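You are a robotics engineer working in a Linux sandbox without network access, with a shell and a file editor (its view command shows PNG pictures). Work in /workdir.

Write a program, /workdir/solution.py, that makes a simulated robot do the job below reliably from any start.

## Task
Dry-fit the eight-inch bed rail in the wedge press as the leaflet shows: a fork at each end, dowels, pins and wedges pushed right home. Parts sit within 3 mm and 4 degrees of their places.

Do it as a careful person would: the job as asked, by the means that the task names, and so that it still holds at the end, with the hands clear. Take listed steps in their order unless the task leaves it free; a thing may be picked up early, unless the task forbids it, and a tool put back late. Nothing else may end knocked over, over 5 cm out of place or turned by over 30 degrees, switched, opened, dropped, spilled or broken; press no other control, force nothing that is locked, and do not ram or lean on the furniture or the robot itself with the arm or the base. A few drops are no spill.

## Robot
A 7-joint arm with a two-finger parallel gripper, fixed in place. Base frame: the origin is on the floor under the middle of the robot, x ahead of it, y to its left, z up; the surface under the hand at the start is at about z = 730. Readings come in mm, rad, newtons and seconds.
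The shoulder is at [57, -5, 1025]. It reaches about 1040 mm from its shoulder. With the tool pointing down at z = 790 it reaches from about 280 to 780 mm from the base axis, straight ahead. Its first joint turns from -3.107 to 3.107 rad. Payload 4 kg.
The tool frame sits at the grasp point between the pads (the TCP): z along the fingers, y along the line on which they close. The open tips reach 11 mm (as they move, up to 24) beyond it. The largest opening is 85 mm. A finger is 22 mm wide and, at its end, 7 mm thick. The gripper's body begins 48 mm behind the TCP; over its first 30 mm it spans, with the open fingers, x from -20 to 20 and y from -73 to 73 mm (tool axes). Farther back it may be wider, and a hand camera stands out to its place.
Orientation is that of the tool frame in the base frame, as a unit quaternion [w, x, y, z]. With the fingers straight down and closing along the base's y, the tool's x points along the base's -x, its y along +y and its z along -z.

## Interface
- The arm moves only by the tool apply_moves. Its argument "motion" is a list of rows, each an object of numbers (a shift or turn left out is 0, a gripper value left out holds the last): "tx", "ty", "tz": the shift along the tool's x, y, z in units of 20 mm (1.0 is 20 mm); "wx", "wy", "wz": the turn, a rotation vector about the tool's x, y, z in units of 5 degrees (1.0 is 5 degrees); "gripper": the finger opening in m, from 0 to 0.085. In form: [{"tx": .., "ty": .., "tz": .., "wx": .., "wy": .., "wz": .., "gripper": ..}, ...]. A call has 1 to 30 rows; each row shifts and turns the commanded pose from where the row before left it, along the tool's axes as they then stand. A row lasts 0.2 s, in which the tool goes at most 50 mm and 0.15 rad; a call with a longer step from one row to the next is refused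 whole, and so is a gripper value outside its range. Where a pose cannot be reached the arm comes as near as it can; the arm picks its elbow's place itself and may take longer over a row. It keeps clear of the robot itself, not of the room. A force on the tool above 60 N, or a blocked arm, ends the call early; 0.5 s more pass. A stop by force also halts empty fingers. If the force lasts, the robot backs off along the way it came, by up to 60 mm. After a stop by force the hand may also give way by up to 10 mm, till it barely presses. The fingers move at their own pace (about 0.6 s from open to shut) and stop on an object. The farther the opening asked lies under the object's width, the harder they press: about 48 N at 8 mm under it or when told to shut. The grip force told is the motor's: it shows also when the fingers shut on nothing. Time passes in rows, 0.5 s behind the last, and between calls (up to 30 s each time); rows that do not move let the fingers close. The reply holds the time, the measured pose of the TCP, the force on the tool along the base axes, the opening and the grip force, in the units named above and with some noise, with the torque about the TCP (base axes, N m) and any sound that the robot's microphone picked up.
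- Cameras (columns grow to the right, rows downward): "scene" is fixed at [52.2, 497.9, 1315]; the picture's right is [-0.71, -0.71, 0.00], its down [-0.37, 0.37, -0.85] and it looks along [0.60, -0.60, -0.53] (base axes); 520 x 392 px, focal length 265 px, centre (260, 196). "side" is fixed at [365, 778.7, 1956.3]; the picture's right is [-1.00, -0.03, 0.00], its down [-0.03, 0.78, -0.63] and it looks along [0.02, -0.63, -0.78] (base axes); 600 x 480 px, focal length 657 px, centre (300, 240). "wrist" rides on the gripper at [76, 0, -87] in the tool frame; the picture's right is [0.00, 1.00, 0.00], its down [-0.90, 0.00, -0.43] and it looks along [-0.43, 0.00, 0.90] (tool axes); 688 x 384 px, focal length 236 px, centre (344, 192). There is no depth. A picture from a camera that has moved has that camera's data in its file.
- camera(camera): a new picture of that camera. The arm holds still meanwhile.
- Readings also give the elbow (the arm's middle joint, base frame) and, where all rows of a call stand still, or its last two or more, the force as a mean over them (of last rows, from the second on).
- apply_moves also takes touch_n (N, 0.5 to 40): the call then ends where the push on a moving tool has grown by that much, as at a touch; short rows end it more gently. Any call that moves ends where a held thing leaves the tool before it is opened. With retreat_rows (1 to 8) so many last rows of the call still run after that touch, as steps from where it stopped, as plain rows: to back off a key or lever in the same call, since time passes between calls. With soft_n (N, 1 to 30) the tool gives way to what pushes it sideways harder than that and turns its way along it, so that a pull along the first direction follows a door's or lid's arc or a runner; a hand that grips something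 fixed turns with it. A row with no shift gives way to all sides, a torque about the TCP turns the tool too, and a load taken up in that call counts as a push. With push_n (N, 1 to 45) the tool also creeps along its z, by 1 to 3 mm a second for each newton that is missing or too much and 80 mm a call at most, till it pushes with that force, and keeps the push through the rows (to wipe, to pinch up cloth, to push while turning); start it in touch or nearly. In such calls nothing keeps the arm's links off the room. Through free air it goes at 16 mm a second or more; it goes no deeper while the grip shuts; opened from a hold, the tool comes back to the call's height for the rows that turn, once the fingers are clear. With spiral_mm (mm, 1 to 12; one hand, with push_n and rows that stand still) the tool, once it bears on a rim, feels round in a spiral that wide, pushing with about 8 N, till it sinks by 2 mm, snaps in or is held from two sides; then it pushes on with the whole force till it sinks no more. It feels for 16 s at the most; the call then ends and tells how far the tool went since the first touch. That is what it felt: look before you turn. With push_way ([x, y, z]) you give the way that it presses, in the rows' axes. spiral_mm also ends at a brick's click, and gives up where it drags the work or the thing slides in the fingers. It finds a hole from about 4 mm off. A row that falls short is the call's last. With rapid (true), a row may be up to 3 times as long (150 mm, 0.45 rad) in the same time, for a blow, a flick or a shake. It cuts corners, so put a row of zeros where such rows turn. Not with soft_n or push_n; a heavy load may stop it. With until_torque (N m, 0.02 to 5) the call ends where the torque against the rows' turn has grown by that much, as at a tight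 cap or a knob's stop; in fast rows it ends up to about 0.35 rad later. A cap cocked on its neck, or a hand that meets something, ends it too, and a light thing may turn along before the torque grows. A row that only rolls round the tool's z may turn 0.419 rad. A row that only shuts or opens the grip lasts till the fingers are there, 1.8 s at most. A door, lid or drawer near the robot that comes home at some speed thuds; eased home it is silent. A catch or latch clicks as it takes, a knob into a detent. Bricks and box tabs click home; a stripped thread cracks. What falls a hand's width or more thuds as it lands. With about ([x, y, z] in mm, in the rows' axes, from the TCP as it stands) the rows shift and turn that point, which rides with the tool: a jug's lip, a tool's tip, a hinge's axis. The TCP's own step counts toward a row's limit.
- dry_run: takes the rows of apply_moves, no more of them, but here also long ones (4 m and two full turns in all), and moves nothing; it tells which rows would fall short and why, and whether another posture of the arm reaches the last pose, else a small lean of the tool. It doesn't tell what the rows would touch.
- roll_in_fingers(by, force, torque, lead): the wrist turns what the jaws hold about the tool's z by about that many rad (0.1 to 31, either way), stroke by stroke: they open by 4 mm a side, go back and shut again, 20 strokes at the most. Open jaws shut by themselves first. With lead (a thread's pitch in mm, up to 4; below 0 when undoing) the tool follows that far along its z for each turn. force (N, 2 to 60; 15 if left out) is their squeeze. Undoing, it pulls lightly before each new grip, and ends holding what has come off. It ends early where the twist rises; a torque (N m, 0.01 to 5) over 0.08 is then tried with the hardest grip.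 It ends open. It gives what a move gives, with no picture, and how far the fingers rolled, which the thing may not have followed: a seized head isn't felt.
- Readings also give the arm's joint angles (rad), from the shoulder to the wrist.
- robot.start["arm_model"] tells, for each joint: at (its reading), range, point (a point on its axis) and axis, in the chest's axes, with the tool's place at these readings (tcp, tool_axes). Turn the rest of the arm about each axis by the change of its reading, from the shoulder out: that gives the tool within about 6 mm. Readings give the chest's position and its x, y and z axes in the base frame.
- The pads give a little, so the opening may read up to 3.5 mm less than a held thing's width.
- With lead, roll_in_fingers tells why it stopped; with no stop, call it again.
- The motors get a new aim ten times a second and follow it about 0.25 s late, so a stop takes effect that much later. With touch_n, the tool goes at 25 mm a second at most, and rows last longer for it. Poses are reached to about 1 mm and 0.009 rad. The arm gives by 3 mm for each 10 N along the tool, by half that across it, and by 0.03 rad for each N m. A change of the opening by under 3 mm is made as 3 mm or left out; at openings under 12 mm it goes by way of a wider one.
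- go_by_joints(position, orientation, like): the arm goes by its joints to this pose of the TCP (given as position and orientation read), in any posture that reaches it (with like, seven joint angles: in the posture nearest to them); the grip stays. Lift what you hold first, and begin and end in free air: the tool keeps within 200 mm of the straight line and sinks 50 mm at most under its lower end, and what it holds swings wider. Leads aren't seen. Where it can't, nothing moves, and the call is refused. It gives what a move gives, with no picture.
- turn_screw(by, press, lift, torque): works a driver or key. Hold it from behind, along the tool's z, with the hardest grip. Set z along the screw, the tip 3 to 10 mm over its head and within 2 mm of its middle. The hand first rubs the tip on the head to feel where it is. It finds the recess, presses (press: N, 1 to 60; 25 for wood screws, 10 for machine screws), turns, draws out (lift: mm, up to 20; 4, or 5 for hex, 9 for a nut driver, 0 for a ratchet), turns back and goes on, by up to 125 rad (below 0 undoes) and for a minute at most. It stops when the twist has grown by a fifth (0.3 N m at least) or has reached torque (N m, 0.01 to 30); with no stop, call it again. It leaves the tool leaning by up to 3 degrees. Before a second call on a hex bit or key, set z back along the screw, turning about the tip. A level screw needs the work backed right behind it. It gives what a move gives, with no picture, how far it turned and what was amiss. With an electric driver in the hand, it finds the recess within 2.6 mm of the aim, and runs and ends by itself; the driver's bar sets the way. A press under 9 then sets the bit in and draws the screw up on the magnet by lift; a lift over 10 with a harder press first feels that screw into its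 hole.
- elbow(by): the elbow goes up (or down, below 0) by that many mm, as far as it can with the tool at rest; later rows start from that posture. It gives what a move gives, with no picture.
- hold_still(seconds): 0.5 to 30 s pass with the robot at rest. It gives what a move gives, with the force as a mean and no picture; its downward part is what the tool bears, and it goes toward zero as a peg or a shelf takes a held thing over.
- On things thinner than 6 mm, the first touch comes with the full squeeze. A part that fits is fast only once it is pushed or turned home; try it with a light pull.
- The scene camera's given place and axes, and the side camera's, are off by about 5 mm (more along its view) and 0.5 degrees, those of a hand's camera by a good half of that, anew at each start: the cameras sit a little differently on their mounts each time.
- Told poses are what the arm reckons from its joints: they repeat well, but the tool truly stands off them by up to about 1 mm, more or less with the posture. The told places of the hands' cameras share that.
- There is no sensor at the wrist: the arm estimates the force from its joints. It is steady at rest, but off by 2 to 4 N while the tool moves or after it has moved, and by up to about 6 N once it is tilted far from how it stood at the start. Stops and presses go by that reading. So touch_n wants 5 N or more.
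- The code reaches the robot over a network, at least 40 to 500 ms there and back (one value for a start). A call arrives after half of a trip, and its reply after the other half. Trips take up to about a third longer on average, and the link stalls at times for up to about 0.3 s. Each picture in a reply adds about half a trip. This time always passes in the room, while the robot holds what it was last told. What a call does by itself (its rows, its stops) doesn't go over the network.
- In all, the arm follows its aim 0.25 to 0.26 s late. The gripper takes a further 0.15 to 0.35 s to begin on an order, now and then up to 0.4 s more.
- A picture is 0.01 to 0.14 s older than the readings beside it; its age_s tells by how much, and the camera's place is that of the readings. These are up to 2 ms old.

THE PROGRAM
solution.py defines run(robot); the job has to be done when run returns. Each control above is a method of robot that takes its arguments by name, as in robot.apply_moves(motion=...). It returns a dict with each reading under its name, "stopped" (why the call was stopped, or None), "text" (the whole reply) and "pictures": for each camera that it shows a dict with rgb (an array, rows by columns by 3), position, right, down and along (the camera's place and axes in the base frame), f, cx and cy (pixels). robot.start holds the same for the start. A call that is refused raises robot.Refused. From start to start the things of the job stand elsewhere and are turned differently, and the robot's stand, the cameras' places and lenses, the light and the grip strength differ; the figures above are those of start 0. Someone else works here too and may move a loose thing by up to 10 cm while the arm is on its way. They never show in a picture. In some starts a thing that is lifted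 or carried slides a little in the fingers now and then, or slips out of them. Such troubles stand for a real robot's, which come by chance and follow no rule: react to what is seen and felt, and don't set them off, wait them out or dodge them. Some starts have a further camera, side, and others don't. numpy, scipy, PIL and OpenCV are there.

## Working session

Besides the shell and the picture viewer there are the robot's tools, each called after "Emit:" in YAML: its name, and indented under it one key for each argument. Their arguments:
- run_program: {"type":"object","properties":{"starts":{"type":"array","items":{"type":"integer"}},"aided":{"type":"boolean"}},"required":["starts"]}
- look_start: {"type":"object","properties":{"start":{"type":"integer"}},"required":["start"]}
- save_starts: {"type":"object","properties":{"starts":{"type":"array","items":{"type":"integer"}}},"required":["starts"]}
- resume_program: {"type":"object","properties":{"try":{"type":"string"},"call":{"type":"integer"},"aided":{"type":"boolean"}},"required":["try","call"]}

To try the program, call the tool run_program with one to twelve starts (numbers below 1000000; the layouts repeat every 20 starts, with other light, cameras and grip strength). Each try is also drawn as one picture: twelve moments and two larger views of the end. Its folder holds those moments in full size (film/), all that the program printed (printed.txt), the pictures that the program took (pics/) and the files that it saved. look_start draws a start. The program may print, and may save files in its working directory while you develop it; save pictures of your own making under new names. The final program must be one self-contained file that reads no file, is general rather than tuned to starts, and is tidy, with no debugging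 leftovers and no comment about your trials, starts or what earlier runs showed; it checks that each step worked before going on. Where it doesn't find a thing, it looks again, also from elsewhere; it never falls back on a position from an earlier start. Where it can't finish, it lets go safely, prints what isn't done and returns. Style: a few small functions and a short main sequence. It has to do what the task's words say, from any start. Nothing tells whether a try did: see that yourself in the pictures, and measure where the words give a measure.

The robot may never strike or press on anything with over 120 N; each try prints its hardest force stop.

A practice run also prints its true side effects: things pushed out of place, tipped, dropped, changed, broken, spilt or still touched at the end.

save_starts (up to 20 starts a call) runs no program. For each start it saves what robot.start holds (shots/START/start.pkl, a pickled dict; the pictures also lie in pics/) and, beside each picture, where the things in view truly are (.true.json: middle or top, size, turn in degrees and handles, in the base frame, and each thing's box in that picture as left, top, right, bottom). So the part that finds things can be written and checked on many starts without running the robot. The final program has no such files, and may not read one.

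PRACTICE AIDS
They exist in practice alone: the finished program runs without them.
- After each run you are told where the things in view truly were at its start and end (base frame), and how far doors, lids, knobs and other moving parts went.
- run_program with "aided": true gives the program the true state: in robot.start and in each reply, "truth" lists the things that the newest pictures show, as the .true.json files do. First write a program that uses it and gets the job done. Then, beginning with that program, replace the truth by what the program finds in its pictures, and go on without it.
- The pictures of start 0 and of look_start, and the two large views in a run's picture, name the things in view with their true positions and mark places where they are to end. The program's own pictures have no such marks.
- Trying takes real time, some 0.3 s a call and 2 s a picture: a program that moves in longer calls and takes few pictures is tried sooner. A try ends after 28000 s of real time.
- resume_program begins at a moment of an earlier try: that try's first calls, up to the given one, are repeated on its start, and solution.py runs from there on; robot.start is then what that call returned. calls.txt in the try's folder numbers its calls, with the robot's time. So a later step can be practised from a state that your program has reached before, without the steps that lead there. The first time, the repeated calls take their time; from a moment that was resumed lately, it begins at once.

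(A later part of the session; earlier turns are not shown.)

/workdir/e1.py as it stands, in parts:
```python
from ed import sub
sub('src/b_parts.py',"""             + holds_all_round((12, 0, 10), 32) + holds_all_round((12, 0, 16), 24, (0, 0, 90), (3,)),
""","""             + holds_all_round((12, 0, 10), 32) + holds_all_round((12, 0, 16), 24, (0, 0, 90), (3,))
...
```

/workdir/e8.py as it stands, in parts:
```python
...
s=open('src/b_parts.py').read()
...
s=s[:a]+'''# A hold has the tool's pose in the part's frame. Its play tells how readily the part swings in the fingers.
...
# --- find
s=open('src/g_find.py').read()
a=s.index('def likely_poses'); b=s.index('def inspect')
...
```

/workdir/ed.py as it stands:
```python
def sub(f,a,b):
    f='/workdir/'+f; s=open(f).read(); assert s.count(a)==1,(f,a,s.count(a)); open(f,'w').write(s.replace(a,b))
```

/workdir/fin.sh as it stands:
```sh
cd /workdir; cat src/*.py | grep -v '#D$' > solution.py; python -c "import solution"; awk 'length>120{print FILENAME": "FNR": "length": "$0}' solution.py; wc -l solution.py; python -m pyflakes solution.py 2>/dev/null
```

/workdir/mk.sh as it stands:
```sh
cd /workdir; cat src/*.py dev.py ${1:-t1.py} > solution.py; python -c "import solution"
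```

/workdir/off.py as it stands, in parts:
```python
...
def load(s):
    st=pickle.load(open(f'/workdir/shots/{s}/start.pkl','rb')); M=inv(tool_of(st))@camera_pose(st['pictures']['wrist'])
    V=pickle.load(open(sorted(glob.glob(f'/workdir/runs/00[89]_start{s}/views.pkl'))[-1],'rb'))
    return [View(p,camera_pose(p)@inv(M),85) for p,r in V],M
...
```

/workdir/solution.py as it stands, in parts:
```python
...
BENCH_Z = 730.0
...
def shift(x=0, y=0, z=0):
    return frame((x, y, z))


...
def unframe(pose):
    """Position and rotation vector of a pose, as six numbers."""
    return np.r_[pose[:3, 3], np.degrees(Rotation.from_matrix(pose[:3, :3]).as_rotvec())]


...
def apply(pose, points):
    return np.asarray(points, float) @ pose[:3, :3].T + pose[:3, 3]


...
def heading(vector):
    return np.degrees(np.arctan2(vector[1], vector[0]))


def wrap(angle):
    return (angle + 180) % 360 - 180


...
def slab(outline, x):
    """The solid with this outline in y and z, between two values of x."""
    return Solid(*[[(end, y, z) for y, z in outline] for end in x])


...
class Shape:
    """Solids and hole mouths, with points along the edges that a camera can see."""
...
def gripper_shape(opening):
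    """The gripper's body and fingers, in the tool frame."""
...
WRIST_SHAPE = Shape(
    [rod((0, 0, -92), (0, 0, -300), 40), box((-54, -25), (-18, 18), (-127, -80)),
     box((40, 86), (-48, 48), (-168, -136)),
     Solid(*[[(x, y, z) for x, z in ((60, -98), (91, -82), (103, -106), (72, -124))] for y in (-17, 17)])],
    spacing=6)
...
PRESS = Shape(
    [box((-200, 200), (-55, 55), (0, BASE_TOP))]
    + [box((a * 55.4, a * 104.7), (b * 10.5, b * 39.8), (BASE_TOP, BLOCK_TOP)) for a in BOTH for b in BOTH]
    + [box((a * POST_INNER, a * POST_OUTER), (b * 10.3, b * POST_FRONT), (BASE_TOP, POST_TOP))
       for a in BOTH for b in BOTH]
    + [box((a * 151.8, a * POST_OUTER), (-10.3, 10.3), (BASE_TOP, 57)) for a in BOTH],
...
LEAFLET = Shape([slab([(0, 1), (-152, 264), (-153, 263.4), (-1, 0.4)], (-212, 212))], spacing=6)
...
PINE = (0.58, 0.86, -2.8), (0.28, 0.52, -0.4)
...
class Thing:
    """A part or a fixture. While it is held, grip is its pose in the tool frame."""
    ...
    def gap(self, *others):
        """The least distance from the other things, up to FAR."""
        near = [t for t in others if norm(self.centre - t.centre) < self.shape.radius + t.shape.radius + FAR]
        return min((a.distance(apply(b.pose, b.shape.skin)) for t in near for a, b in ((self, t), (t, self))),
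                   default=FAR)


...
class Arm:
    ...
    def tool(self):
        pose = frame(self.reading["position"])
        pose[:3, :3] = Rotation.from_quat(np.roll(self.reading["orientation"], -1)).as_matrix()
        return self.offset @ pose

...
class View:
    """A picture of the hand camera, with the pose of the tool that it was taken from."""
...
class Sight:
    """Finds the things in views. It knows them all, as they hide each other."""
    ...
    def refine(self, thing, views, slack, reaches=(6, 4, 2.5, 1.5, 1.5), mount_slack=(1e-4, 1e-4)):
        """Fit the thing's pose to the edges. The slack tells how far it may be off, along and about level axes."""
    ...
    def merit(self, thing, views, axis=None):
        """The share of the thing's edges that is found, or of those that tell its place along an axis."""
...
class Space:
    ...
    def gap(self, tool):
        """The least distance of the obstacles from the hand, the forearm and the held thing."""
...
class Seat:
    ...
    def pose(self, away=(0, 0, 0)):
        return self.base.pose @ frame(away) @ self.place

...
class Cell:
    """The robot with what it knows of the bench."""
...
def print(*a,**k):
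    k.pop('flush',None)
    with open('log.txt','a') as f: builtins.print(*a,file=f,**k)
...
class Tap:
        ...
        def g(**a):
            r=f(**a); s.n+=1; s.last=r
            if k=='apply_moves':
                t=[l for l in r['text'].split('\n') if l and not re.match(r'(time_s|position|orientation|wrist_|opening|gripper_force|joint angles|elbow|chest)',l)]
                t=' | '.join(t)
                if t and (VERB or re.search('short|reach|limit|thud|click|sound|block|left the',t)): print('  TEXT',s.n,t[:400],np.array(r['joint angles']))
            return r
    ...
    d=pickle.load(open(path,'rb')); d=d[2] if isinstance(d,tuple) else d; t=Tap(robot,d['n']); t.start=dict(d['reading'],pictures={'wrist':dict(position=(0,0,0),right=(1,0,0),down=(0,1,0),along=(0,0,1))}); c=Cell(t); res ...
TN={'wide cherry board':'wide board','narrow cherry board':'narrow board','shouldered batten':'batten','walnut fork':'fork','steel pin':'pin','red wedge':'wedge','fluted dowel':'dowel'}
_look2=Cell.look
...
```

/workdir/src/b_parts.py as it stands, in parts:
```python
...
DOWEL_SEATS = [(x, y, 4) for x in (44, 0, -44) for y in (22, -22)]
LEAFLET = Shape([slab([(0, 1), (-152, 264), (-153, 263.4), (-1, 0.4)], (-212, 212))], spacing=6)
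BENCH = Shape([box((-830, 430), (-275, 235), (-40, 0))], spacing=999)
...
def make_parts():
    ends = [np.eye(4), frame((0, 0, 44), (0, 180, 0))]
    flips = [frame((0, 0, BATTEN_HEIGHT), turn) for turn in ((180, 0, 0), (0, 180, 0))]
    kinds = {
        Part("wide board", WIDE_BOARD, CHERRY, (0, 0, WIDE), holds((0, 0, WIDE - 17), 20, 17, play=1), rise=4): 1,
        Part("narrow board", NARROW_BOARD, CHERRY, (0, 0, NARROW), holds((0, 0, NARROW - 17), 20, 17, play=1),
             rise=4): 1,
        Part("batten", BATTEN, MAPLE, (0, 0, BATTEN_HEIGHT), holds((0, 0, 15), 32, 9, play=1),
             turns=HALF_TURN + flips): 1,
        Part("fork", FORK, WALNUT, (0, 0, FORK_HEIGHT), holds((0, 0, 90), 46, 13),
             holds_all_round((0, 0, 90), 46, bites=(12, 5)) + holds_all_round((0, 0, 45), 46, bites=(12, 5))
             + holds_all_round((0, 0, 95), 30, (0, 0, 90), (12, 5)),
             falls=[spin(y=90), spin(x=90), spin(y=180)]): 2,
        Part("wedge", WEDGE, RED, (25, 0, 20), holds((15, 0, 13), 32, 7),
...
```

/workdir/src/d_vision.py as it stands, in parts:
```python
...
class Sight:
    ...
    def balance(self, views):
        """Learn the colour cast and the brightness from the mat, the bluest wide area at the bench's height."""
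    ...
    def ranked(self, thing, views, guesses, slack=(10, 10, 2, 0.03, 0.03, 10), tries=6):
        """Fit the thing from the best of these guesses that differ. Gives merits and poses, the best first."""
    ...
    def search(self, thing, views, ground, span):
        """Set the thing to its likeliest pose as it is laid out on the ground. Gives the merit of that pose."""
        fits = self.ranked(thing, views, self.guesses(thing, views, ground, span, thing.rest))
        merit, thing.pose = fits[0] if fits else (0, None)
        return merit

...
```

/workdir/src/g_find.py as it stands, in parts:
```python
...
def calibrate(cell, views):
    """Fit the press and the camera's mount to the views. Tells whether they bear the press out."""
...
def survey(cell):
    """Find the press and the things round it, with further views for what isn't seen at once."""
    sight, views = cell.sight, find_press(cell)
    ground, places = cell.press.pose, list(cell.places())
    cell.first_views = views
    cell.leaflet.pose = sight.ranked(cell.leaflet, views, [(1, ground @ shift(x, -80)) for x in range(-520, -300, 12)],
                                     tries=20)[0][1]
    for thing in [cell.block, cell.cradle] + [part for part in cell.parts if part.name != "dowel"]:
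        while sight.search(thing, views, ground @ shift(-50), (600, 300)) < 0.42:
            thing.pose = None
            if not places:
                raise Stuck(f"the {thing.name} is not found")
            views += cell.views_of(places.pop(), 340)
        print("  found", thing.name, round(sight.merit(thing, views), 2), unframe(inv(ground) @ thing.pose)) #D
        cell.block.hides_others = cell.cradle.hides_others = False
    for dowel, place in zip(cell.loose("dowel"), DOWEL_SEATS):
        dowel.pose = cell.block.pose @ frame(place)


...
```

View /workdir/v/t.png

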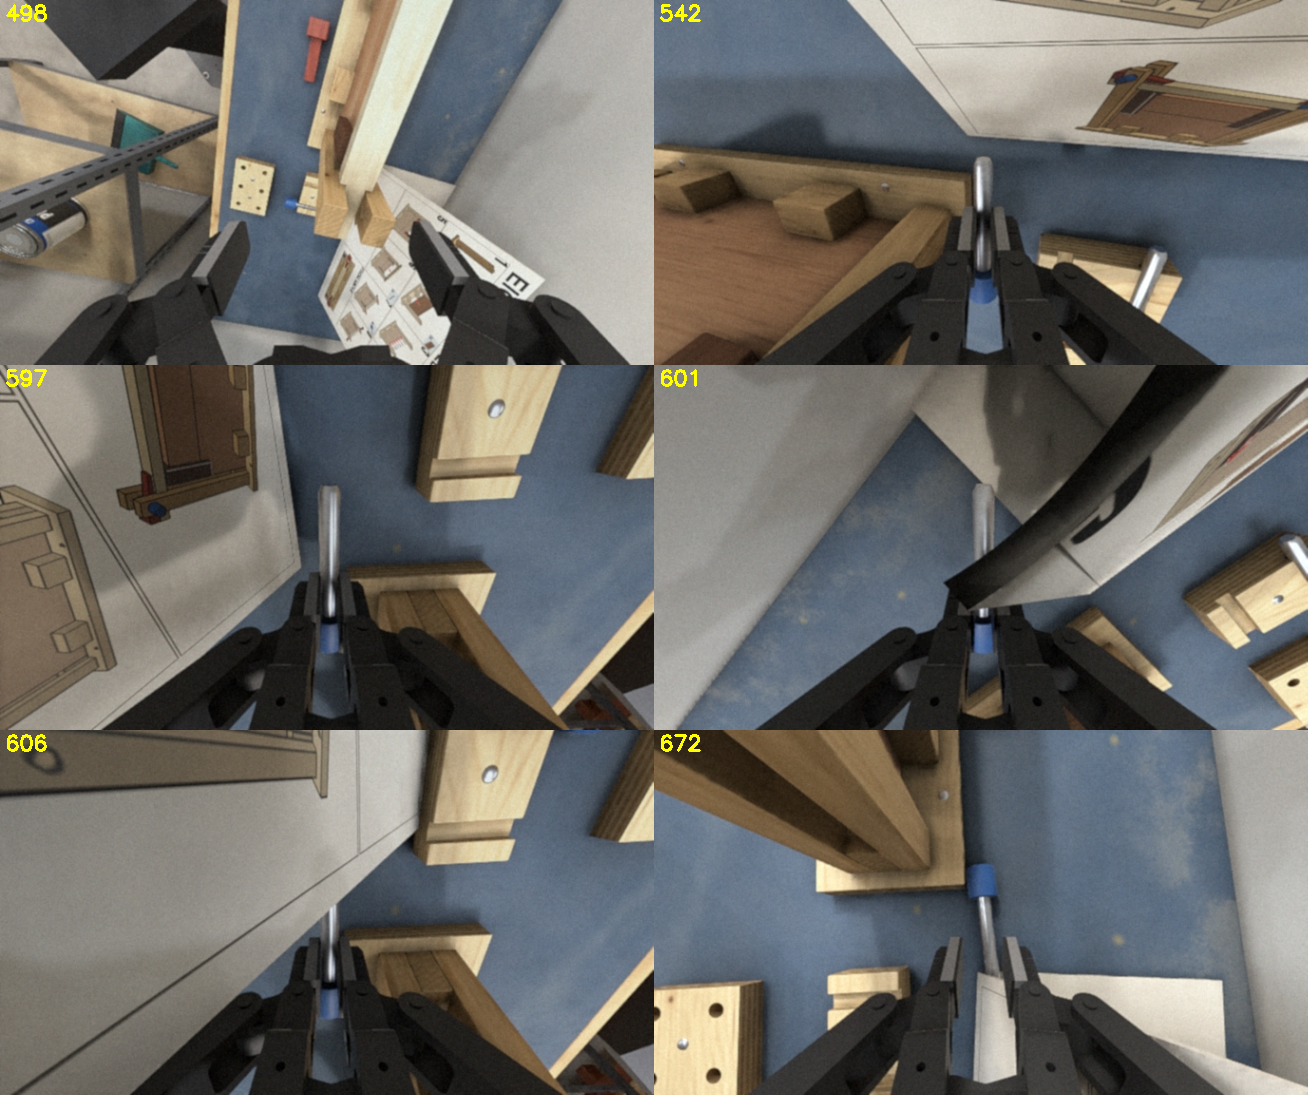

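```bash
cd /workdir && sh fin.sh >/dev/null; cat > o40.py <<'E'
import pickle,glob,sys,numpy as np
from solution import *
np.set_printoptions(precision=1,suppress=True,linewidth=200)
for run in sorted(glob.glob('runs/040_*')+glob.glob('runs/037_*')+glob.glob('runs/036_*')+glob.glob('runs/035_*')):
    fs=sorted(glob.glob(run+'/look_*.pkl'))
    tr=None
    for f in fs[:30]:
        p,t,d=pickle.load(open(f,'rb'))
        T=d.get('truth') or []
        T=T['things'] if isinstance(T,dict) else T
        for x in T:
            if 'leaflet' in x['name']: tr=x
    if tr is None: continue
    press=d['things'][0]['pose']; L=d['things'][1]['pose']
    print(run,'fit',unframe(inv(press)@L),'true mid in fit frame',apply(inv(L),tr['centre']),tr.get('size'),wrap(tr['yaw']-heading(L[:3,0])))
E
python o40.py; python - <<'E'
import pickle
from solution import *
np.set_printoptions(precision=1,suppress=True,linewidth=200)
for n in (597,601,606):
    p,t,d=pickle.load(open(f'/workdir/runs/040_start101/look_{n:04d}.pkl','rb'))
    L=Thing('l',LEAFLET,pose=d['things'][1]['pose'])
    T=d['truth']; T=T['things'] if isinstance(T,dict) else T
    print(n,L.gap(Thing('w',WRIST_SHAPE,pose=t)),L.gap(Thing('w',gripper_shape(10),pose=t)),[(apply(inv(L.pose),x['centre']),x['yaw']) for x in T if 'leaf' in x['name']], apply(inv(L.pose),p['position']))
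E
```

```text
runs/035_start200 fit [-421.3  -78.5   -0.5   -0.    -0.    -1. ] true mid in fit frame [ 11.6 -96.3 134. ] [420.0, 193.0, 265.0] -179.97535868164852
runs/035_start202 fit [-431.5  -73.9    0.3   -0.     0.     0.4] true mid in fit frame [  0.3 -95.9 133.8] [420.0, 193.0, 265.0] 179.54097496608819
runs/035_start203 fit [-378.3  -74.     0.1    0.    -0.     0.5] true mid in fit frame [ 11.1 -95.2 133.1] [420.0, 193.0, 265.0] 179.51182059737414
runs/035_start204 fit [-474.6  -86.5    0.4   -0.    -0.     0.7] true mid in fit frame [ 11.4 -95.8 133.1] [420.0, 193.0, 265.0] 179.27195397054106
runs/035_start205 fit [-432.7  -76.2   -0.1   -0.     0.     0.1] true mid in fit frame [  2.6 -95.4 133. ] [420.0, 193.0, 265.0] 179.84815273450647
runs/035_start206 fit [-421.5  -79.3   -0.1   -0.    -0.    -1.6] true mid in fit frame [ 16.3 -95.1 133.6] [420.0, 193.0, 265.0] 179.50768475662426
runs/035_start209 fit [-432.6  -76.     0.7   -0.    -0.     0.4] true mid in fit frame [  1.  -95.  132.6] [420.0, 193.0, 265.0] 179.61187701058338
runs/035_start211 fit [-421.5  -81.     0.     0.     0.     1.5] true mid in fit frame [ 13.  -95.9 133.4] [420.0, 193.0, 265.0] 179.50841454460692
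runs/035_start213 fit [-433.5  -83.9    2.     0.    -0.     0.6] true mid in fit frame [ -0.6 -94.  132.2] [420.0, 193.0, 265.0] 179.2551747315227
runs/035_start215 fit [-465.4  -82.6    1.    -0.     0.     0.4] true mid in fit frame [  2.7 -96.6 131.7] [420.0, 193.0, 265.0] 179.70359035023785
runs/035_start216 fit [-468.8  -83.8   -0.5   -0.    -0.    -1. ] true mid in fit frame [ 12.1 -95.5 133.6] [420.0, 193.0, 265.0] 179.97029896182624
runs/035_start218 fit [-432.8  -76.1    0.3   -0.    -0.     0.3] true mid in fit frame [  2.4 -96.6 132.8] [420.0, 193.0, 265.0] 179.6559094529382
runs/036_start203 fit [-378.3  -74.     0.1    0.    -0.     0.5] true mid in fit frame [ 11.1 -95.2 133.1] [420.0, 193.0, 265.0] 179.51182059737414
runs/037_start202 fit [-431.3  -74.1    0.4   -0.     0.     0.3] true mid in fit frame [  0.2 -95.7 133.8] [420.0, 193.0, 265.0] 179.55620722850898
runs/037_start208 fit [-432.6  -76.2    0.8   -0.    -0.     0.5] true mid in fit frame [  1.6 -95.3 132.2] [420.0, 193.0, 265.0] 179.51383662761714
runs/037_start214 fit [-421.6  -78.4    0.9   -0.     0.    -0.4] true mid in fit frame [  1.9 -95.7 132.5] [420.0, 193.0, 265.0] 179.43866570789237
runs/040_start101 fit [-520.5  -81.     4.2   -0.    -0.    -0.9] true mid in fit frame [110.3 -96.5 130.3] [420.0, 193.0, 265.0] 179.83621943918604
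runs/040_start103 fit [-377.5  -73.7    0.3   -0.    -0.     0.4] true mid in fit frame [ 11.3 -95.8 132.3] [420.0, 193.0, 265.0] 179.61583075156238
runs/040_start105 fit [-432.6  -76.3    0.    -0.     0.     0.2] true mid in fit frame [  1.8 -95.8 133.2] [420.0, 193.0, 265.0] 179.83414278131414
runs/040_start108 fit [-432.2  -76.     0.6   -0.    -0.     0.2] true mid in fit frame [  0.6 -95.  132.2] [420.0, 193.0, 265.0] 179.68360443795387
597 30.0 30.0 [(array([ 106.8, -104.3,  130.4]), -135.0)] [212.3  22.  149.5]
601 30.0 30.0 [(array([ 106.5, -124.8,  142.4]), -135.0)] [ 304.  -123.1  184.8]
606 30.0 30.0 [(array([ 34.3, -26.9, 130.4]), -134.0)] [211.9  22.9 154.4]
```

```bash
cd /workdir && cat offl.py | head -40; cat > o41.py <<'E'
import pickle,glob,sys,time,numpy as np
from solution import *
np.set_printoptions(precision=1,suppress=True,linewidth=220)
def load(run):
    L=[pickle.load(open(f,'rb')) for f in sorted(glob.glob(run+'/look_*.pkl'))[:30]]
    tr=None
    for p,t,d in L:
        T=d.get('truth') or []; T=T['things'] if isinstance(T,dict) else T
        for x in T:
            if 'leaflet' in x['name']: tr=x
    if tr is None: return None
    views=[View(p,t,85) for p,t,d in L if d['things'][2]['pose'] is None][-11:]
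    d=L[-1][2]; press=Thing('press',PRESS,PINE,pose=d['things'][0]['pose'])
    return views,d,press,tr
RUNS=sorted(glob.glob('runs/040_*')+glob.glob('runs/037_*')+glob.glob('runs/035_*'))
SH={'sheet':Shape([slab([(0, 1), (-152, 264), (-153, 263.4), (-1, 0.4)], (-210, 210))], spacing=6),
    'prism':Shape([slab([(0, 1), (-152, 264), (-193, 1)], (-210, 210))], spacing=6)}
if __name__=='__main__':
  for run in RUNS:
    r=load(run)
    if r is None: continue
    views,d,press,tr=r
    out=[]
    for name,sh in SH.items():
        leaf=Thing('leaflet',sh); s=Sight([press,leaf],d['mount']); s.clarity=d['sharp'] or 1; t0=time.process_time()
        fits=[]
        for x in range(-520,-300,10):
            leaf.pose=press.pose@shift(x,-80); s.refine(leaf,views,(10,10,0.3,0.03,0.03,3),(8,6,5,4,3,2.5,1.5,1.5))
            fits.append((s.merit(leaf,views),s.merit(leaf,views,0),apply(inv(leaf.pose),tr['centre'])+(0,96,-133)))
        for k in (0,1):
            f=sorted(fits,key=lambda f:-f[k]); rival=next(g for g in f if abs(g[2][0]-f[0][2][0])>5)
            out.append(f"{name}{k} {f[0][2][:2]} {f[0][k]:.2f}/{rival[k]:.2f}({rival[2][0]:.0f})")
    print(run[5:],*out,f'{time.process_time()-t0:.0f}s',sep=' | ',flush=True)
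E
python o41.py
```

```text
# offline cell from the pictures of an unaided run
import glob,json,pickle,types,cv2,numpy as np
src=''.join(open(f).read() for f in sorted(glob.glob('/workdir/src/*.py')))
exec(compile(src,'src','exec'),globals())
np.set_printoptions(precision=2,suppress=True,linewidth=200)
TOLD=pickle.load(open('/workdir/runs/037_start202/state_0.pkl','rb'))['told']
def pic(run,n):
    p=json.load(open(f'/workdir/runs/{run}/pics/{n:03d}_wrist.json')); p['rgb']=cv2.imread(f'/workdir/runs/{run}/pics/{n:03d}_wrist.png')[...,::-1].copy(); return p
def numbers(run): return sorted(int(f.split('/')[-1].split('_')[0]) for f in glob.glob(f'/workdir/runs/{run}/pics/*_wrist.png'))
def make(run,first=None):
    ns=numbers(run)[4:15] if first is None else first
    tool=camera_pose(pic(run,0))@inv(TOLD)
    rob=types.SimpleNamespace(n=0,start=dict(position=tool[:3,3],orientation=np.roll(Rotation.from_matrix(tool[:3,:3]).as_quat(),1),opening=85,pictures={'wrist':pic(run,0)}))
    c=Cell(rob); c.run=run
    views=[View(pic(run,n),camera_pose(pic(run,n))@inv(TOLD),85) for n in ns]
    c.sight.balance(views); c.sight.search(c.press,views,shift(300,-100,BENCH_Z),(500,700)); calibrate(c,views); calibrate(c,views); c.sight.balance(views)
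    global find_press
    old=find_press; find_press=lambda cell: views
    survey(c); find_press=old
    return c
def view(c,n,opening=85):
    c.arm.robot.camera=lambda camera: {'pictures':{'wrist':pic(c.run,n)}}; c.arm.reading=dict(c.arm.reading,opening=opening)
    return c.look()
def seat_all(c,k):
    for s in c.seats[:k]:
        s.part=c.loose(s.kind)[0]; s.part.pose=s.pose()
035_start200 | sheet0 [ 9.6 -0.5] 0.91/0.91(-1) | sheet1 [-0.5 -0.7] 0.89/0.77(10) | prism0 [-0.5 -0.6] 0.88/0.78(9) | prism1 [-0.5 -0.6] 0.75/0.60(108) | 2s
035_start202 | sheet0 [8.9 0.2] 0.83/0.83(-2) | sheet1 [-1.6  0.1] 0.85/0.76(9) | prism0 [-1.9  0.2] 0.82/0.71(7) | prism1 [-1.9  0.2] 0.71/0.53(7) | 2s
035_start203 | sheet0 [-0.4  0.8] 0.91/0.89(9) | sheet1 [-0.4  0.8] 0.81/0.72(9) | prism0 [-0.6  0.8] 0.88/0.78(8) | prism1 [-0.6  0.8] 0.71/0.57(109) | 2s
035_start204 | sheet0 [0.2 0.3] 0.92/0.88(10) | sheet1 [0.2 0.3] 0.87/0.76(10) | prism0 [-0.1  0.4] 0.88/0.76(9) | prism1 [-0.1  0.4] 0.73/0.56(9) | 2s
035_start205 | sheet0 [0.6 0.7] 0.94/0.91(11) | sheet1 [0.6 0.7] 0.90/0.76(11) | prism0 [0.5 0.7] 0.90/0.73(11) | prism1 [0.5 0.7] 0.78/0.48(11) | 2s
035_start206 | sheet0 [-0.9  0.8] 0.90/0.70(109) | sheet1 [-0.9  0.8] 0.70/0.55(109) | prism0 [-0.8  0.8] 0.85/0.64(34) | prism1 [-0.9  0.8] 0.62/0.44(108) | 2s
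035_start209 | sheet0 [-0.7  1.3] 0.90/0.87(8) | sheet1 [-0.7  1.3] 0.83/0.72(8) | prism0 [-0.8  1.4] 0.87/0.79(8) | prism1 [-0.8  1.4] 0.69/0.54(8) | 2s
035_start211 | sheet0 [ 0.7 -0.1] 0.97/0.92(11) | sheet1 [ 0.7 -0.1] 0.90/0.73(11) | prism0 [ 0.6 -0.1] 0.90/0.76(9) | prism1 [ 0.6 -0.1] 0.72/0.49(112) | 2s
035_start213 | sheet0 [-2.3  1.9] 0.74/0.47(12) | sheet1 [-2.3  1.9] 0.80/0.33(-109) | prism0 [-2.4  1.9] 0.68/0.41(-17) | prism1 [-2.4  1.9] 0.67/0.34(-109) | 2s
035_start215 | sheet0 [ 1.1 -0.3] 0.90/0.76(12) | sheet1 [ 1.1 -0.3] 0.85/0.59(12) | prism0 [ 1.  -0.3] 0.86/0.68(10) | prism1 [ 1.  -0.3] 0.73/0.47(10) | 2s
035_start216 | sheet0 [-0.6  0.2] 0.89/0.83(8) | sheet1 [-0.6  0.2] 0.82/0.68(8) | prism0 [-0.8  0.2] 0.84/0.74(8) | prism1 [-0.8  0.2] 0.67/0.54(8) | 2s
035_start218 | sheet0 [ 0.5 -0.5] 0.92/0.77(11) | sheet1 [ 0.5 -0.5] 0.85/0.57(11) | prism0 [ 0.4 -0.5] 0.87/0.67(11) | prism1 [ 0.4 -0.5] 0.68/0.37(11) | 2s
037_start202 | sheet0 [-1.8  0.4] 0.86/0.84(9) | sheet1 [-1.8  0.4] 0.85/0.74(9) | prism0 [-1.9  0.5] 0.84/0.70(9) | prism1 [-1.9  0.5] 0.72/0.48(9) | 2s
037_start208 | sheet0 [-0.3  1.2] 0.95/0.83(10) | sheet1 [-0.3  1.2] 0.98/0.71(10) | prism0 [-0.5  1.2] 0.92/0.75(8) | prism1 [-0.5  1.2] 0.86/0.58(8) | 2s
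037_start214 | sheet0 [0.  0.6] 0.83/0.81(11) | sheet1 [0.  0.6] 0.87/0.74(11) | prism0 [-0.1  0.6] 0.82/0.69(10) | prism1 [-0.1  0.6] 0.74/0.48(10) | 2s
040_start101 | sheet0 [0.8 0.3] 0.80/0.66(9) | sheet1 [0.8 0.3] 0.95/0.63(110) | prism0 [0.9 0.7] 0.81/0.58(11) | prism1 [0.9 0.7] 0.77/0.52(110) | 2s
040_start103 | sheet0 [0.6 0.3] 0.95/0.91(9) | sheet1 [0.6 0.3] 0.86/0.71(9) | prism0 [0.4 0.4] 0.93/0.86(9) | prism1 [0.4 0.4] 0.79/0.60(9) | 2s
040_start105 | sheet0 [-0.1  0.1] 0.93/0.89(10) | sheet1 [-0.1  0.1] 0.87/0.73(10) | prism0 [-0.3  0.2] 0.87/0.72(10) | prism1 [-0.3  0.2] 0.72/0.45(10) | 2s
040_start108 | sheet0 [-1.3  1.4] 0.97/0.81(10) | sheet1 [-1.3  1.4] 0.91/0.59(10) | prism0 [-1.4  1.4] 0.94/0.72(9) | prism1 [-1.4  1.4] 0.80/0.48(9) | 2s
```

```bash
cd /workdir && python - <<'E'
from ed import sub
sub('src/b_parts.py','LEAFLET = Shape([slab([(0, 1), (-152, 264), (-153, 263.4), (-1, 0.4)], (-212, 212))], spacing=6)','LEAFLET = Shape([slab([(0, 1), (-152, 264), (-193, 1)], (-210, 210))], spacing=6)')
sub('src/g_find.py','''    cell.leaflet.pose = sight.ranked(cell.leaflet, views, [(1, ground @ shift(x, -80)) for x in range(-520, -300, 12)],
                                     tries=20)[0][1]
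''','''    fits = [sight.ranked(cell.leaflet, views, [(1, ground @ shift(x, -80))])[0] for x in range(-520, -300, 10)]
    cell.leaflet.pose = max(fits, key=lambda fit: fit[0])[1]
''')
E
sh fin.sh; diff <(cat src_038/d_vision.py) src/d_vision.py; cat > o42.py <<'E'
# whole survey offline against the truth
import pickle,glob,sys,time,types,numpy as np
import solution as S
from solution import *
np.set_printoptions(precision=1,suppress=True,linewidth=220)
TN={'wide cherry board':'wide board','narrow cherry board':'narrow board','shouldered batten':'batten','walnut fork':'fork','steel pin':'pin','red wedge':'wedge','fluted dowel':'dowel','rail leaflet':'leaflet'}
RUNS=sorted(glob.glob('runs/040_*')+glob.glob('runs/037_*')+glob.glob('runs/035_*'))[int(sys.argv[1])::2]
for run in RUNS:
    L=[pickle.load(open(f,'rb')) for f in sorted(glob.glob(run+'/look_*.pkl'))[:30]]
    L=[l for l in L if l[2]['things'][2]['pose'] is None]
    truth={}
    for p,t,d in L:
        T=d.get('truth') or []; T=T['things'] if isinstance(T,dict) else T
        for x in T: truth[tuple(x['centre'])]=x
    views=[View(p,t,85) for p,t,d in L][-11:]; p,tool,d=L[0]
    rob=types.SimpleNamespace(n=0,start=dict(position=tool[:3,3],orientation=np.roll(Rotation.from_matrix(tool[:3,:3]).as_quat(),1),opening=85,pictures={'wrist':p}))
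    c=Cell(rob); c.sight.mount=c.sight.told_mount=d['told']
    first=[View(p,t,85) for p,t,d in L][:3]
    c.sight.balance(first); c.sight.search(c.press,first,shift(300,-100,BENCH_Z),(500,700)); a=calibrate(c,first); b=calibrate(c,views); c.sight.balance(views)
    S.find_press=lambda cell: views
    try: survey(c)
    except Exception as e: print(run,'FAIL',repr(e)); continue
    err={}
    for x in truth.values():
        k=TN.get(x['name'])
        if k: err[k]=max(err.get(k,0),min(norm(t.centre-x['centre']) for t in c.sight.things if t.name==k))
    print(run[5:],a,b,{k[:4]:round(float(v),1) for k,v in err.items()},flush=True)
E
python o42.py 0 > a.txt & python o42.py 1 > b.txt; wait; cat a.txt b.txt
```

```text
1487 solution.py
254,255c254,255
<             corners = apply(thing.pose, thing.shape.corners)
<             if all(norm(corners[:, None] - other, axis=2).min(1).max() > 6 + thing.shape.radius / 8 for other in tried):
---
>             if not any(map(thing.lies_as, tried)):
>                 tried.append(thing.pose)
258d257
<                 tried.append(corners)
035_start200 True True {'wide': 1.0, 'narr': 1.1, 'batt': 1.1, 'fork': 2.0, 'pin': 1.2, 'wedg': 1.4, 'dowe': 1.6, 'leaf': 1.3}
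035_start203 True True {'wide': 0.7, 'narr': 1.1, 'batt': 0.6, 'fork': 0.8, 'pin': 1.1, 'wedg': 1.1, 'dowe': 0.6, 'leaf': 1.3}
035_start205 True True {'wide': 0.4, 'narr': 0.9, 'batt': 0.4, 'fork': 0.9, 'pin': 1.6, 'wedg': 1.3, 'dowe': 0.8, 'leaf': 1.5}
035_start209 True True {'wide': 1.0, 'narr': 1.9, 'batt': 1.5, 'fork': 1.8, 'pin': 1.4, 'wedg': 1.8, 'dowe': 1.2, 'leaf': 2.0}
035_start213 True True {'wide': 2.2, 'narr': 2.1, 'batt': 2.1, 'fork': 3.3, 'pin': 3.0, 'wedg': 2.3, 'dowe': 2.3, 'leaf': 3.9}
035_start216 True True {'wide': 1.4, 'narr': 1.3, 'batt': 1.2, 'fork': 1.0, 'pin': 0.9, 'wedg': 2.0, 'dowe': 1.3, 'leaf': 1.2}
037_start202 True True {'wide': 2.0, 'narr': 2.0, 'batt': 1.6, 'fork': 2.3, 'pin': 1.5, 'wedg': 2.2, 'dowe': 2.0, 'leaf': 2.4}
037_start214 True True {'wide': 0.6, 'narr': 0.9, 'batt': 0.9, 'fork': 1.0, 'pin': 1.6, 'wedg': 1.2, 'dowe': 1.0, 'leaf': 0.7}
040_start101 True True {'wide': 1.7, 'narr': 2.2, 'batt': 1.9, 'fork': 1.7, 'pin': 1.1, 'wedg': 1.1, 'dowe': 1.7, 'leaf': 1.4}
040_start105 True True {'wide': 1.0, 'narr': 0.9, 'batt': 1.1, 'fork': 1.1, 'pin': 0.9, 'wedg': 0.9, 'dowe': 1.2, 'leaf': 1.1}
035_start202 True True {'wide': 2.0, 'narr': 2.0, 'batt': 1.7, 'fork': 2.2, 'pin': 1.3, 'wedg': 2.0, 'dowe': 1.7, 'leaf': 2.2}
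035_start204 True True {'wide': 1.2, 'narr': 0.5, 'batt': 0.9, 'fork': 1.4, 'pin': 1.0, 'wedg': 1.1, 'dowe': 1.3, 'leaf': 0.9}
035_start206 True True {'wide': 1.1, 'narr': 1.1, 'batt': 1.0, 'fork': 1.3, 'pin': 0.8, 'wedg': 0.9, 'dowe': 0.6, 'leaf': 1.8}
035_start211 True True {'wide': 0.2, 'narr': 1.1, 'batt': 0.2, 'fork': 0.9, 'pin': 1.7, 'wedg': 0.9, 'dowe': 0.7, 'leaf': 1.0}
035_start215 True True {'wide': 0.9, 'narr': 1.2, 'batt': 1.2, 'fork': 1.6, 'pin': 2.1, 'wedg': 1.3, 'dowe': 1.4, 'leaf': 1.1}
035_start218 True True {'wide': 1.0, 'narr': 0.9, 'batt': 1.2, 'fork': 1.1, 'pin': 1.2, 'wedg': 1.4, 'dowe': 1.1, 'leaf': 0.4}
037_start208 True True {'wide': 0.5, 'narr': 0.6, 'batt': 0.5, 'fork': 1.5, 'pin': 1.7, 'wedg': 1.4, 'dowe': 1.0, 'leaf': 1.6}
037_start217 True True {'wide': 2.0, 'narr': 2.0, 'batt': 1.6, 'fork': 3.0, 'pin': 3.4, 'wedg': 2.2, 'dowe': 2.7}
040_start103 True True {'wide': 1.1, 'narr': 1.5, 'batt': 1.1, 'fork': 1.1, 'pin': 1.7, 'wedg': 1.1, 'dowe': 1.4, 'leaf': 0.9}
040_start108 True True {'wide': 1.4, 'narr': 1.7, 'batt': 1.2, 'fork': 1.4, 'pin': 1.6, 'wedg': 1.9, 'dowe': 1.3, 'leaf': 2.3}
```

```bash
cd /workdir && sed -i 's/^DROPS=.*/DROPS=[2,5,8,10,11]/' t4.py && sh mk.sh t4.py
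```

```text
(no output)
```

Emit:
run_program:
  starts: [101,109,112,115]
  aided: true

```text
start 101: the program ran to its end; ended at 1685 s after 972 calls; force stops 0; side effects: none; picture: runs/041_start101/film.png
truly, at the start (base frame, mm): wide cherry board middle [595.0, -35.0, 805.0], turned -45.0 degrees; narrow cherry board middle [550.0, -210.0, 765.0], turned -94.0 degrees; shouldered batten middle [288.0, -117.0, 741.0], turned 54.0 degrees; walnut fork middle [40.0, -556.0, 782.0], turned -158.0 degrees; steel pin middle [143.0, -487.0, 755.0], turned -135.0 degrees; red wedge middle [347.0, -179.0, 740.0], turned 53.0 degrees; walnut fork middle [108.0, -610.0, 782.0], turned -133.0 degrees; steel pin middle [105.0, -524.0, 755.0], turned -135.0 degrees; red wedge middle [266.0, -278.0, 740.0], turned 47.0 degrees; fluted dowel middle [37.0, -385.0, 756.0], turned -135.0 degrees; fluted dowel middle [6.0, -416.0, 756.0], turned -135.0 degrees; fluted dowel middle [-25.0, -447.0, 756.0], turned -135.0 degrees; fluted dowel middle [68.0, -416.0, 756.0], turned -135.0 degrees; fluted dowel middle [37.0, -447.0, 756.0], turned -135.0 degrees; fluted dowel middle [6.0, -478.0, 756.0], turned -135.0 degrees
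truly, at the end (base frame, mm): wide cherry board middle [356.0, -305.0, 815.0], turned -135.0 degrees; shouldered batten middle [354.0, -305.0, 976.0], turned -135.0 degrees; walnut fork middle [265.0, -396.0, 913.0], turned -134.0 degrees; steel pin middle [473.0, -178.0, 1003.0], turned -135.0 degrees; red wedge middle [347.0, -179.0, 740.0], turned 53.0 degrees; walnut fork middle [446.0, -214.0, 913.0], turned 45.0 degrees; steel pin middle [105.0, -524.0, 755.0], turned -135.0 degrees; red wedge middle [266.0, -278.0, 740.0], turned 47.0 degrees
Stopped: harness end. Not fitted: pin, wedge, wedge.

start 109: the program ran to its end; ended at 1557 s after 996 calls; force stops 0; side effects: rp fork0 was dropped, not set down; rp pin0 was dropped, not set down; rp caul was dropped, not set down; picture: runs/041_start109/film.png
truly, at the start (base frame, mm): wide cherry board middle [595.0, -105.0, 805.0], turned -45.0 degrees; narrow cherry board middle [658.0, -99.0, 765.0], turned -46.0 degrees; shouldered batten middle [252.0, -243.0, 741.0], turned -140.0 degrees; walnut fork middle [60.0, -612.0, 782.0], turned -140.0 degrees; steel pin middle [143.0, -557.0, 755.0], turned -135.0 degrees; red wedge middle [339.0, -251.0, 740.0], turned 43.0 degrees; walnut fork middle [7.0, -641.0, 782.0], turned -158.0 degrees; steel pin middle [105.0, -595.0, 755.0], turned -135.0 degrees; red wedge middle [220.0, -378.0, 740.0], turned -140.0 degrees; fluted dowel middle [37.0, -455.0, 756.0], turned -135.0 degrees; fluted dowel middle [6.0, -486.0, 756.0], turned -135.0 degrees; fluted dowel middle [-25.0, -518.0, 756.0], turned -135.0 degrees; fluted dowel middle [68.0, -486.0, 756.0], turned -135.0 degrees; fluted dowel middle [37.0, -518.0, 756.0],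 turned -135.0 degrees; fluted dowel middle [6.0, -549.0, 756.0], turned -135.0 degrees
truly, at the end (base frame, mm): wide cherry board middle [355.0, -376.0, 815.0], turned -135.0 degrees; narrow cherry board middle [355.0, -376.0, 916.0], turned -135.0 degrees; shouldered batten middle [356.0, -376.0, 970.0], turned -135.0 degrees; walnut fork middle [157.0, -507.0, 745.0], turned -53.0 degrees; steel pin middle [473.0, -249.0, 1003.0], turned -135.0 degrees; red wedge middle [340.0, -252.0, 740.0], turned 42.0 degrees; walnut fork middle [264.0, -467.0, 913.0], turned -135.0 degrees; steel pin middle [105.0, -595.0, 755.0], turned -135.0 degrees; red wedge middle [220.0, -378.0, 740.0], turned -140.0 degrees; fluted dowel middle [270.0, -461.0, 881.0], turned 15.0 degrees; fluted dowel middle [304.0, -427.0, 881.0], turned -76.0 degrees; fluted dowel middle [338.0, -393.0, 881.0], turned 159.0 degrees; fluted dowel middle [439.0, -291.0, 881.0], turned 150.0 degrees; fluted dowel middle [406.0, -325.0, 881.0], turned 165.0 degrees; fluted dowel middle [372.0, -359.0, 881.0], turned 135.0 degrees
Stopped: harness end. Not fitted: pin, wedge, wedge.

start 112: the program ran to its end; ended at 3526 s after 1918 calls; force stops 0; side effects: rp caul was dropped, not set down; rp pin0 was dropped, not set down; rp fork0 was dropped, not set down; picture: runs/041_start112/film.png
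truly, at the start (base frame, mm): wide cherry board middle [701.0, -70.0, 805.0], turned -45.0 degrees; narrow cherry board middle [587.0, -400.0, 765.0], turned -127.0 degrees; shouldered batten middle [331.0, -194.0, 741.0], turned -135.0 degrees; walnut fork middle [138.0, -610.0, 782.0], turned -142.0 degrees; steel pin middle [249.0, -522.0, 755.0], turned -135.0 degrees; red wedge middle [418.0, -246.0, 740.0], turned 54.0 degrees; walnut fork middle [189.0, -656.0, 782.0], turned -133.0 degrees; steel pin middle [211.0, -560.0, 755.0], turned -135.0 degrees; red wedge middle [316.0, -333.0, 740.0], turned 24.0 degrees; fluted dowel middle [143.0, -420.0, 756.0], turned -135.0 degrees; fluted dowel middle [112.0, -451.0, 756.0], turned -135.0 degrees; fluted dowel middle [81.0, -482.0, 756.0], turned -135.0 degrees; fluted dowel middle [174.0, -451.0, 756.0], turned -135.0 degrees; fluted dowel middle [143.0, -482.0, 756.0], turned -135.0 degrees; fluted dowel middle [112.0, -513.0, 756.0], turned -135.0 degrees
truly, at the end (base frame, mm): wide cherry board middle [461.0, -341.0, 815.0], turned 45.0 degrees; narrow cherry board middle [461.0, -341.0, 916.0], turned -135.0 degrees; shouldered batten middle [462.0, -341.0, 976.0], turned -135.0 degrees; walnut fork middle [552.0, -250.0, 913.0], turned -135.0 degrees; steel pin middle [579.0, -214.0, 1003.0], turned 45.0 degrees; red wedge middle [418.0, -246.0, 740.0], turned 54.0 degrees; walnut fork middle [370.0, -431.0, 913.0], turned -135.0 degrees; steel pin middle [210.0, -560.0, 755.0], turned -135.0 degrees; red wedge middle [316.0, -333.0, 740.0], turned 24.0 degrees; fluted dowel middle [376.0, -426.0, 881.0], turned 15.0 degrees; fluted dowel middle [410.0, -392.0, 881.0], turned -76.0 degrees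; fluted dowel middle [478.0, -324.0, 881.0], turned -45.0 degrees; fluted dowel middle [546.0, -256.0, 881.0], turned -165.0 degrees; fluted dowel middle [512.0, -290.0, 881.0], turned 164.0 degrees; fluted dowel middle [176.0, -480.0, 735.0], turned -48.0 degrees
Stopped: harness end. Not fitted: pin, wedge, wedge.

start 115: the program ran to its end; ended at 2438 s after 1274 calls; force stops 1, the hardest at 60 N; side effects: rp caul on the floor; picture: runs/041_start115/film.png
truly, at the start (base frame, mm): wide cherry board middle [395.0, 296.0, 805.0], turned 0.0 degrees; narrow cherry board middle [395.0, 224.0, 773.0], turned 0.0 degrees; shouldered batten middle [229.0, -52.0, 741.0], turned -87.0 degrees; walnut fork middle [381.0, -471.0, 782.0], turned -129.0 degrees; steel pin middle [395.0, -343.0, 755.0], turned -90.0 degrees; red wedge middle [317.0, -19.0, 740.0], turned -55.0 degrees; walnut fork middle [451.0, -497.0, 782.0], turned -101.0 degrees; steel pin middle [395.0, -397.0, 755.0], turned -90.0 degrees; red wedge middle [313.0, -209.0, 740.0], turned 100.0 degrees; fluted dowel middle [248.0, -346.0, 756.0], turned -90.0 degrees; fluted dowel middle [248.0, -390.0, 756.0], turned -90.0 degrees; fluted dowel middle [248.0, -434.0, 756.0], turned -90.0 degrees; fluted dowel middle [292.0, -346.0, 756.0], turned -90.0 degrees; fluted dowel middle [292.0, -390.0, 756.0], turned -90.0 degrees; fluted dowel middle [292.0, -434.0, 756.0], turned -90.0 degrees
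truly, at the end (base frame, mm): wide cherry board middle [417.0, -66.0, 815.0], turned -90.0 degrees; narrow cherry board middle [417.0, -65.0, 916.0], turned -90.0 degrees; shouldered batten middle [261.0, -61.0, 11.0], turned -95.0 degrees; walnut fork middle [417.0, 65.0, 913.0], turned 90.0 degrees; steel pin middle [411.0, 108.0, 1003.0], turned 90.0 degrees; red wedge middle [317.0, -19.0, 740.0], turned -55.0 degrees; walnut fork middle [417.0, -194.0, 913.0], turned -90.0 degrees; steel pin middle [395.0, -397.0, 755.0], turned -90.0 degrees; red wedge middle [313.0, -208.0, 740.0], turned 99.0 degrees; fluted dowel middle [417.0, -186.0, 881.0], turned 60.0 degrees; fluted dowel middle [417.0, 54.0, 881.0], turned -38.0 degrees; fluted dowel middle [417.0, 6.0, 881.0], turned -151.0 degrees; fluted dowel middle [417.0, -42.0, 881.0], turned -89.0 degrees
Stopped: harness end. Not fitted: pin, wedge, wedge.
```

```bash
cd /workdir; for s in 101 109 112 115; do echo "#### $s"; grep -E "^==|DROP|GAVE|PARK|TROUBLE|find truth|Stopped|SLID" runs/041_start$s/log.txt | grep -v "dropped" | sed 's/  */ /g; s/array//g' | awk '/^==/{printf "[%s] ",$2; next}{print}' | cut -c1-200; done
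```

```text
#### 101
[0] [1] [2]  DROP 144 dowel [-176.77 46.98 354.47]
 find truth [(([-169., 113., 5.]), 90)]
[3]  TROUBLE 238 the dowel is not where it was 24.1
 find truth [(([-326., 168., 27.]), 0)]
[4] [5]  DROP 388 dowel [-272.56 81.26 353.97]
 find truth [(([-305., 89., 6.]), 90)]
 PARK dowel [-469.99 88.01 4.7 ] [-1. 0. -0.]
 find truth [(([-468., 109., 6.]), 90)]
 PARK dowel [ 330. -170. -0.2] [-0. -0. 1.]
 find truth [(([ 331., -169., 21.]), 0)]
[6] [7] [8]  DROP 713 fork [ 97.91 -0.01 297.85]
 find truth [(([105., -1., 183.]), 0)]
[9] [10]  DROP 821 batten [ 0.36 -0.51 330.42]
 find truth [(([ -1., -1., 246.]), 0)]
[11]  DROP 899 pin [-146.07 -10.58 344.65]
 find truth [(([-206., 159., 9.]), 53)]
[12] Stopped: harness end. Not fitted: pin, wedge, wedge.
#### 109
[0] [1] [2]  DROP 143 dowel [-281.25 124.84 72.18]
 find truth [(([-282., 124., 26.]), 0)]
[3] [4] [5]  DROP 336 dowel [-369.05 168.46 71.24]
 find truth [(([-370., 227., 5.]), 89)]
 PARK dowel [ 130. -130. -0.2] [0. 0. 1.]
 find truth [(([ 128., -131., 22.]), 0)]
[6] [7] [8]  DROP 585 fork [-202.41 15.69 368.34]
 find truth [(([-233., 47., 15.]), 90)]
 PARK pin [ -52.25 -152.25 10.71] [0. 0. 1.]
 TROUBLE 630 the pin is not where it was 27.2
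 find truth [(([-278., 29., 32.]), 39)]
 PARK pin [ -52.25 -152.25 10.71] [0. 0. 1.]
 find truth [(([ -70., -171., 9.]), 27)]
GAVE UP 793 the fork can't be gripped
[stuck8] [10]  DROP 840 batten [ 18.48 138.83 330.74]
 find truth [(([ 17., 139., 11.]), 0)]
[11]  DROP 924 pin [ 58.55 -44.73 342.35]
 find truth [(([ 93., -235., 9.]), 45)]
[12] Stopped: harness end. Not fitted: pin, wedge, wedge.
#### 112
[0] [1] [2]  DROP 140 dowel [107.98 -0.22 240.09]
 find truth [(([112., 80., 5.]), 90)]
 PARK dowel [280. -32. 4.64] [-1. -0. 0.]
 find truth [(([279., -9., 5.]), 90)]
 PARK dowel [330. -10. -0.2] [ 0. -0. 1.]
 find truth [(([330., -10., 22.]), 0)]
[3] [4] [5]  DROP 467 dowel [-189.18 28.25 353.14]
 find truth [(([-300., 103., 5.]), 90)]
GAVE UP 981 the dowel can't be gripped
[stuck5] [7] [8]  DROP 1076 fork [-387. 77.67 340.52]
 find truth [(([-440., 131., 15.]), 90)]
 PARK fork [-522.02 149.99 14.65] [-1. 0. 0.]
 find truth [(([-472., 150., 15.]), 90)]
 PARK fork [-220. 110. 0.] [0. 0. 1.]
 find truth [(([-221., 110., 52.]), 0)]
[9] [10]  DROP 1325 batten [ 9.38 168.71 331.08]
 find truth [(([ 10., 168., 11.]), 0)]
[11]  DROP 1402 pin [102.33 59.33 343.84]
 find truth [(([113., 229., 6.]), 151)]
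 TROUBLE 1486 the pin doesn't go in 21.6
 SLID 1492 pin 3.2
 find truth [(([113., 229., 6.]), 151)]
 TROUBLE 1582 the pin doesn't go in 21.6
 find truth [(([113., 229., 6.]), 151)]
 TROUBLE 1683 the pin doesn't go in 21.6
 find truth [(([113., 227., 6.]), 151)]
 TROUBLE 1775 the pin doesn't go in 21.6
 find truth [(([112., 227., 6.]), 151)]
[12] Stopped: harness end. Not fitted: pin, wedge, wedge.
#### 115
[0] [1] [2]  DROP 145 dowel [-281.31 125.52 71.12]
 find truth [(([-281., 126., 26.]), 0)]
[3] [4] [5]  DROP 333 dowel [-82.54 2.73 352.12]
 find truth [(([-238., 34., 5.]), 90)]
 PARK dowel [-142. -130. 4.65] [-1. 0. -0.]
 find truth [(([-120., -131., 5.]), 90)]
 PARK dowel [ -70. -170. -0.2] [ 0. -0. 1.]
 find truth [(([ -70., -168., 22.]), 0)]
[6] [7] [8]  DROP 641 fork [-404.96 36.48 95.53]
 find truth [(([-477., 118., 15.]), 90)]
 PARK fork [-470. 70. -0.] [0. 0. 1.]
 find truth [(([-469., 69., 52.]), 0)]
[9] [10]  DROP 829 batten [ 3.25 54.15 331.25]
 find truth [(([ 4., 157., -719.]), 0)]
GAVE UP 1187 the batten is not found
[stuck10]  DROP 1207 pin [-278.81 22.32 179.96]
 find truth [(([-85., 184., 9.]), 115)]
[12] Stopped: harness end. Not fitted: pin, wedge, wedge.
```

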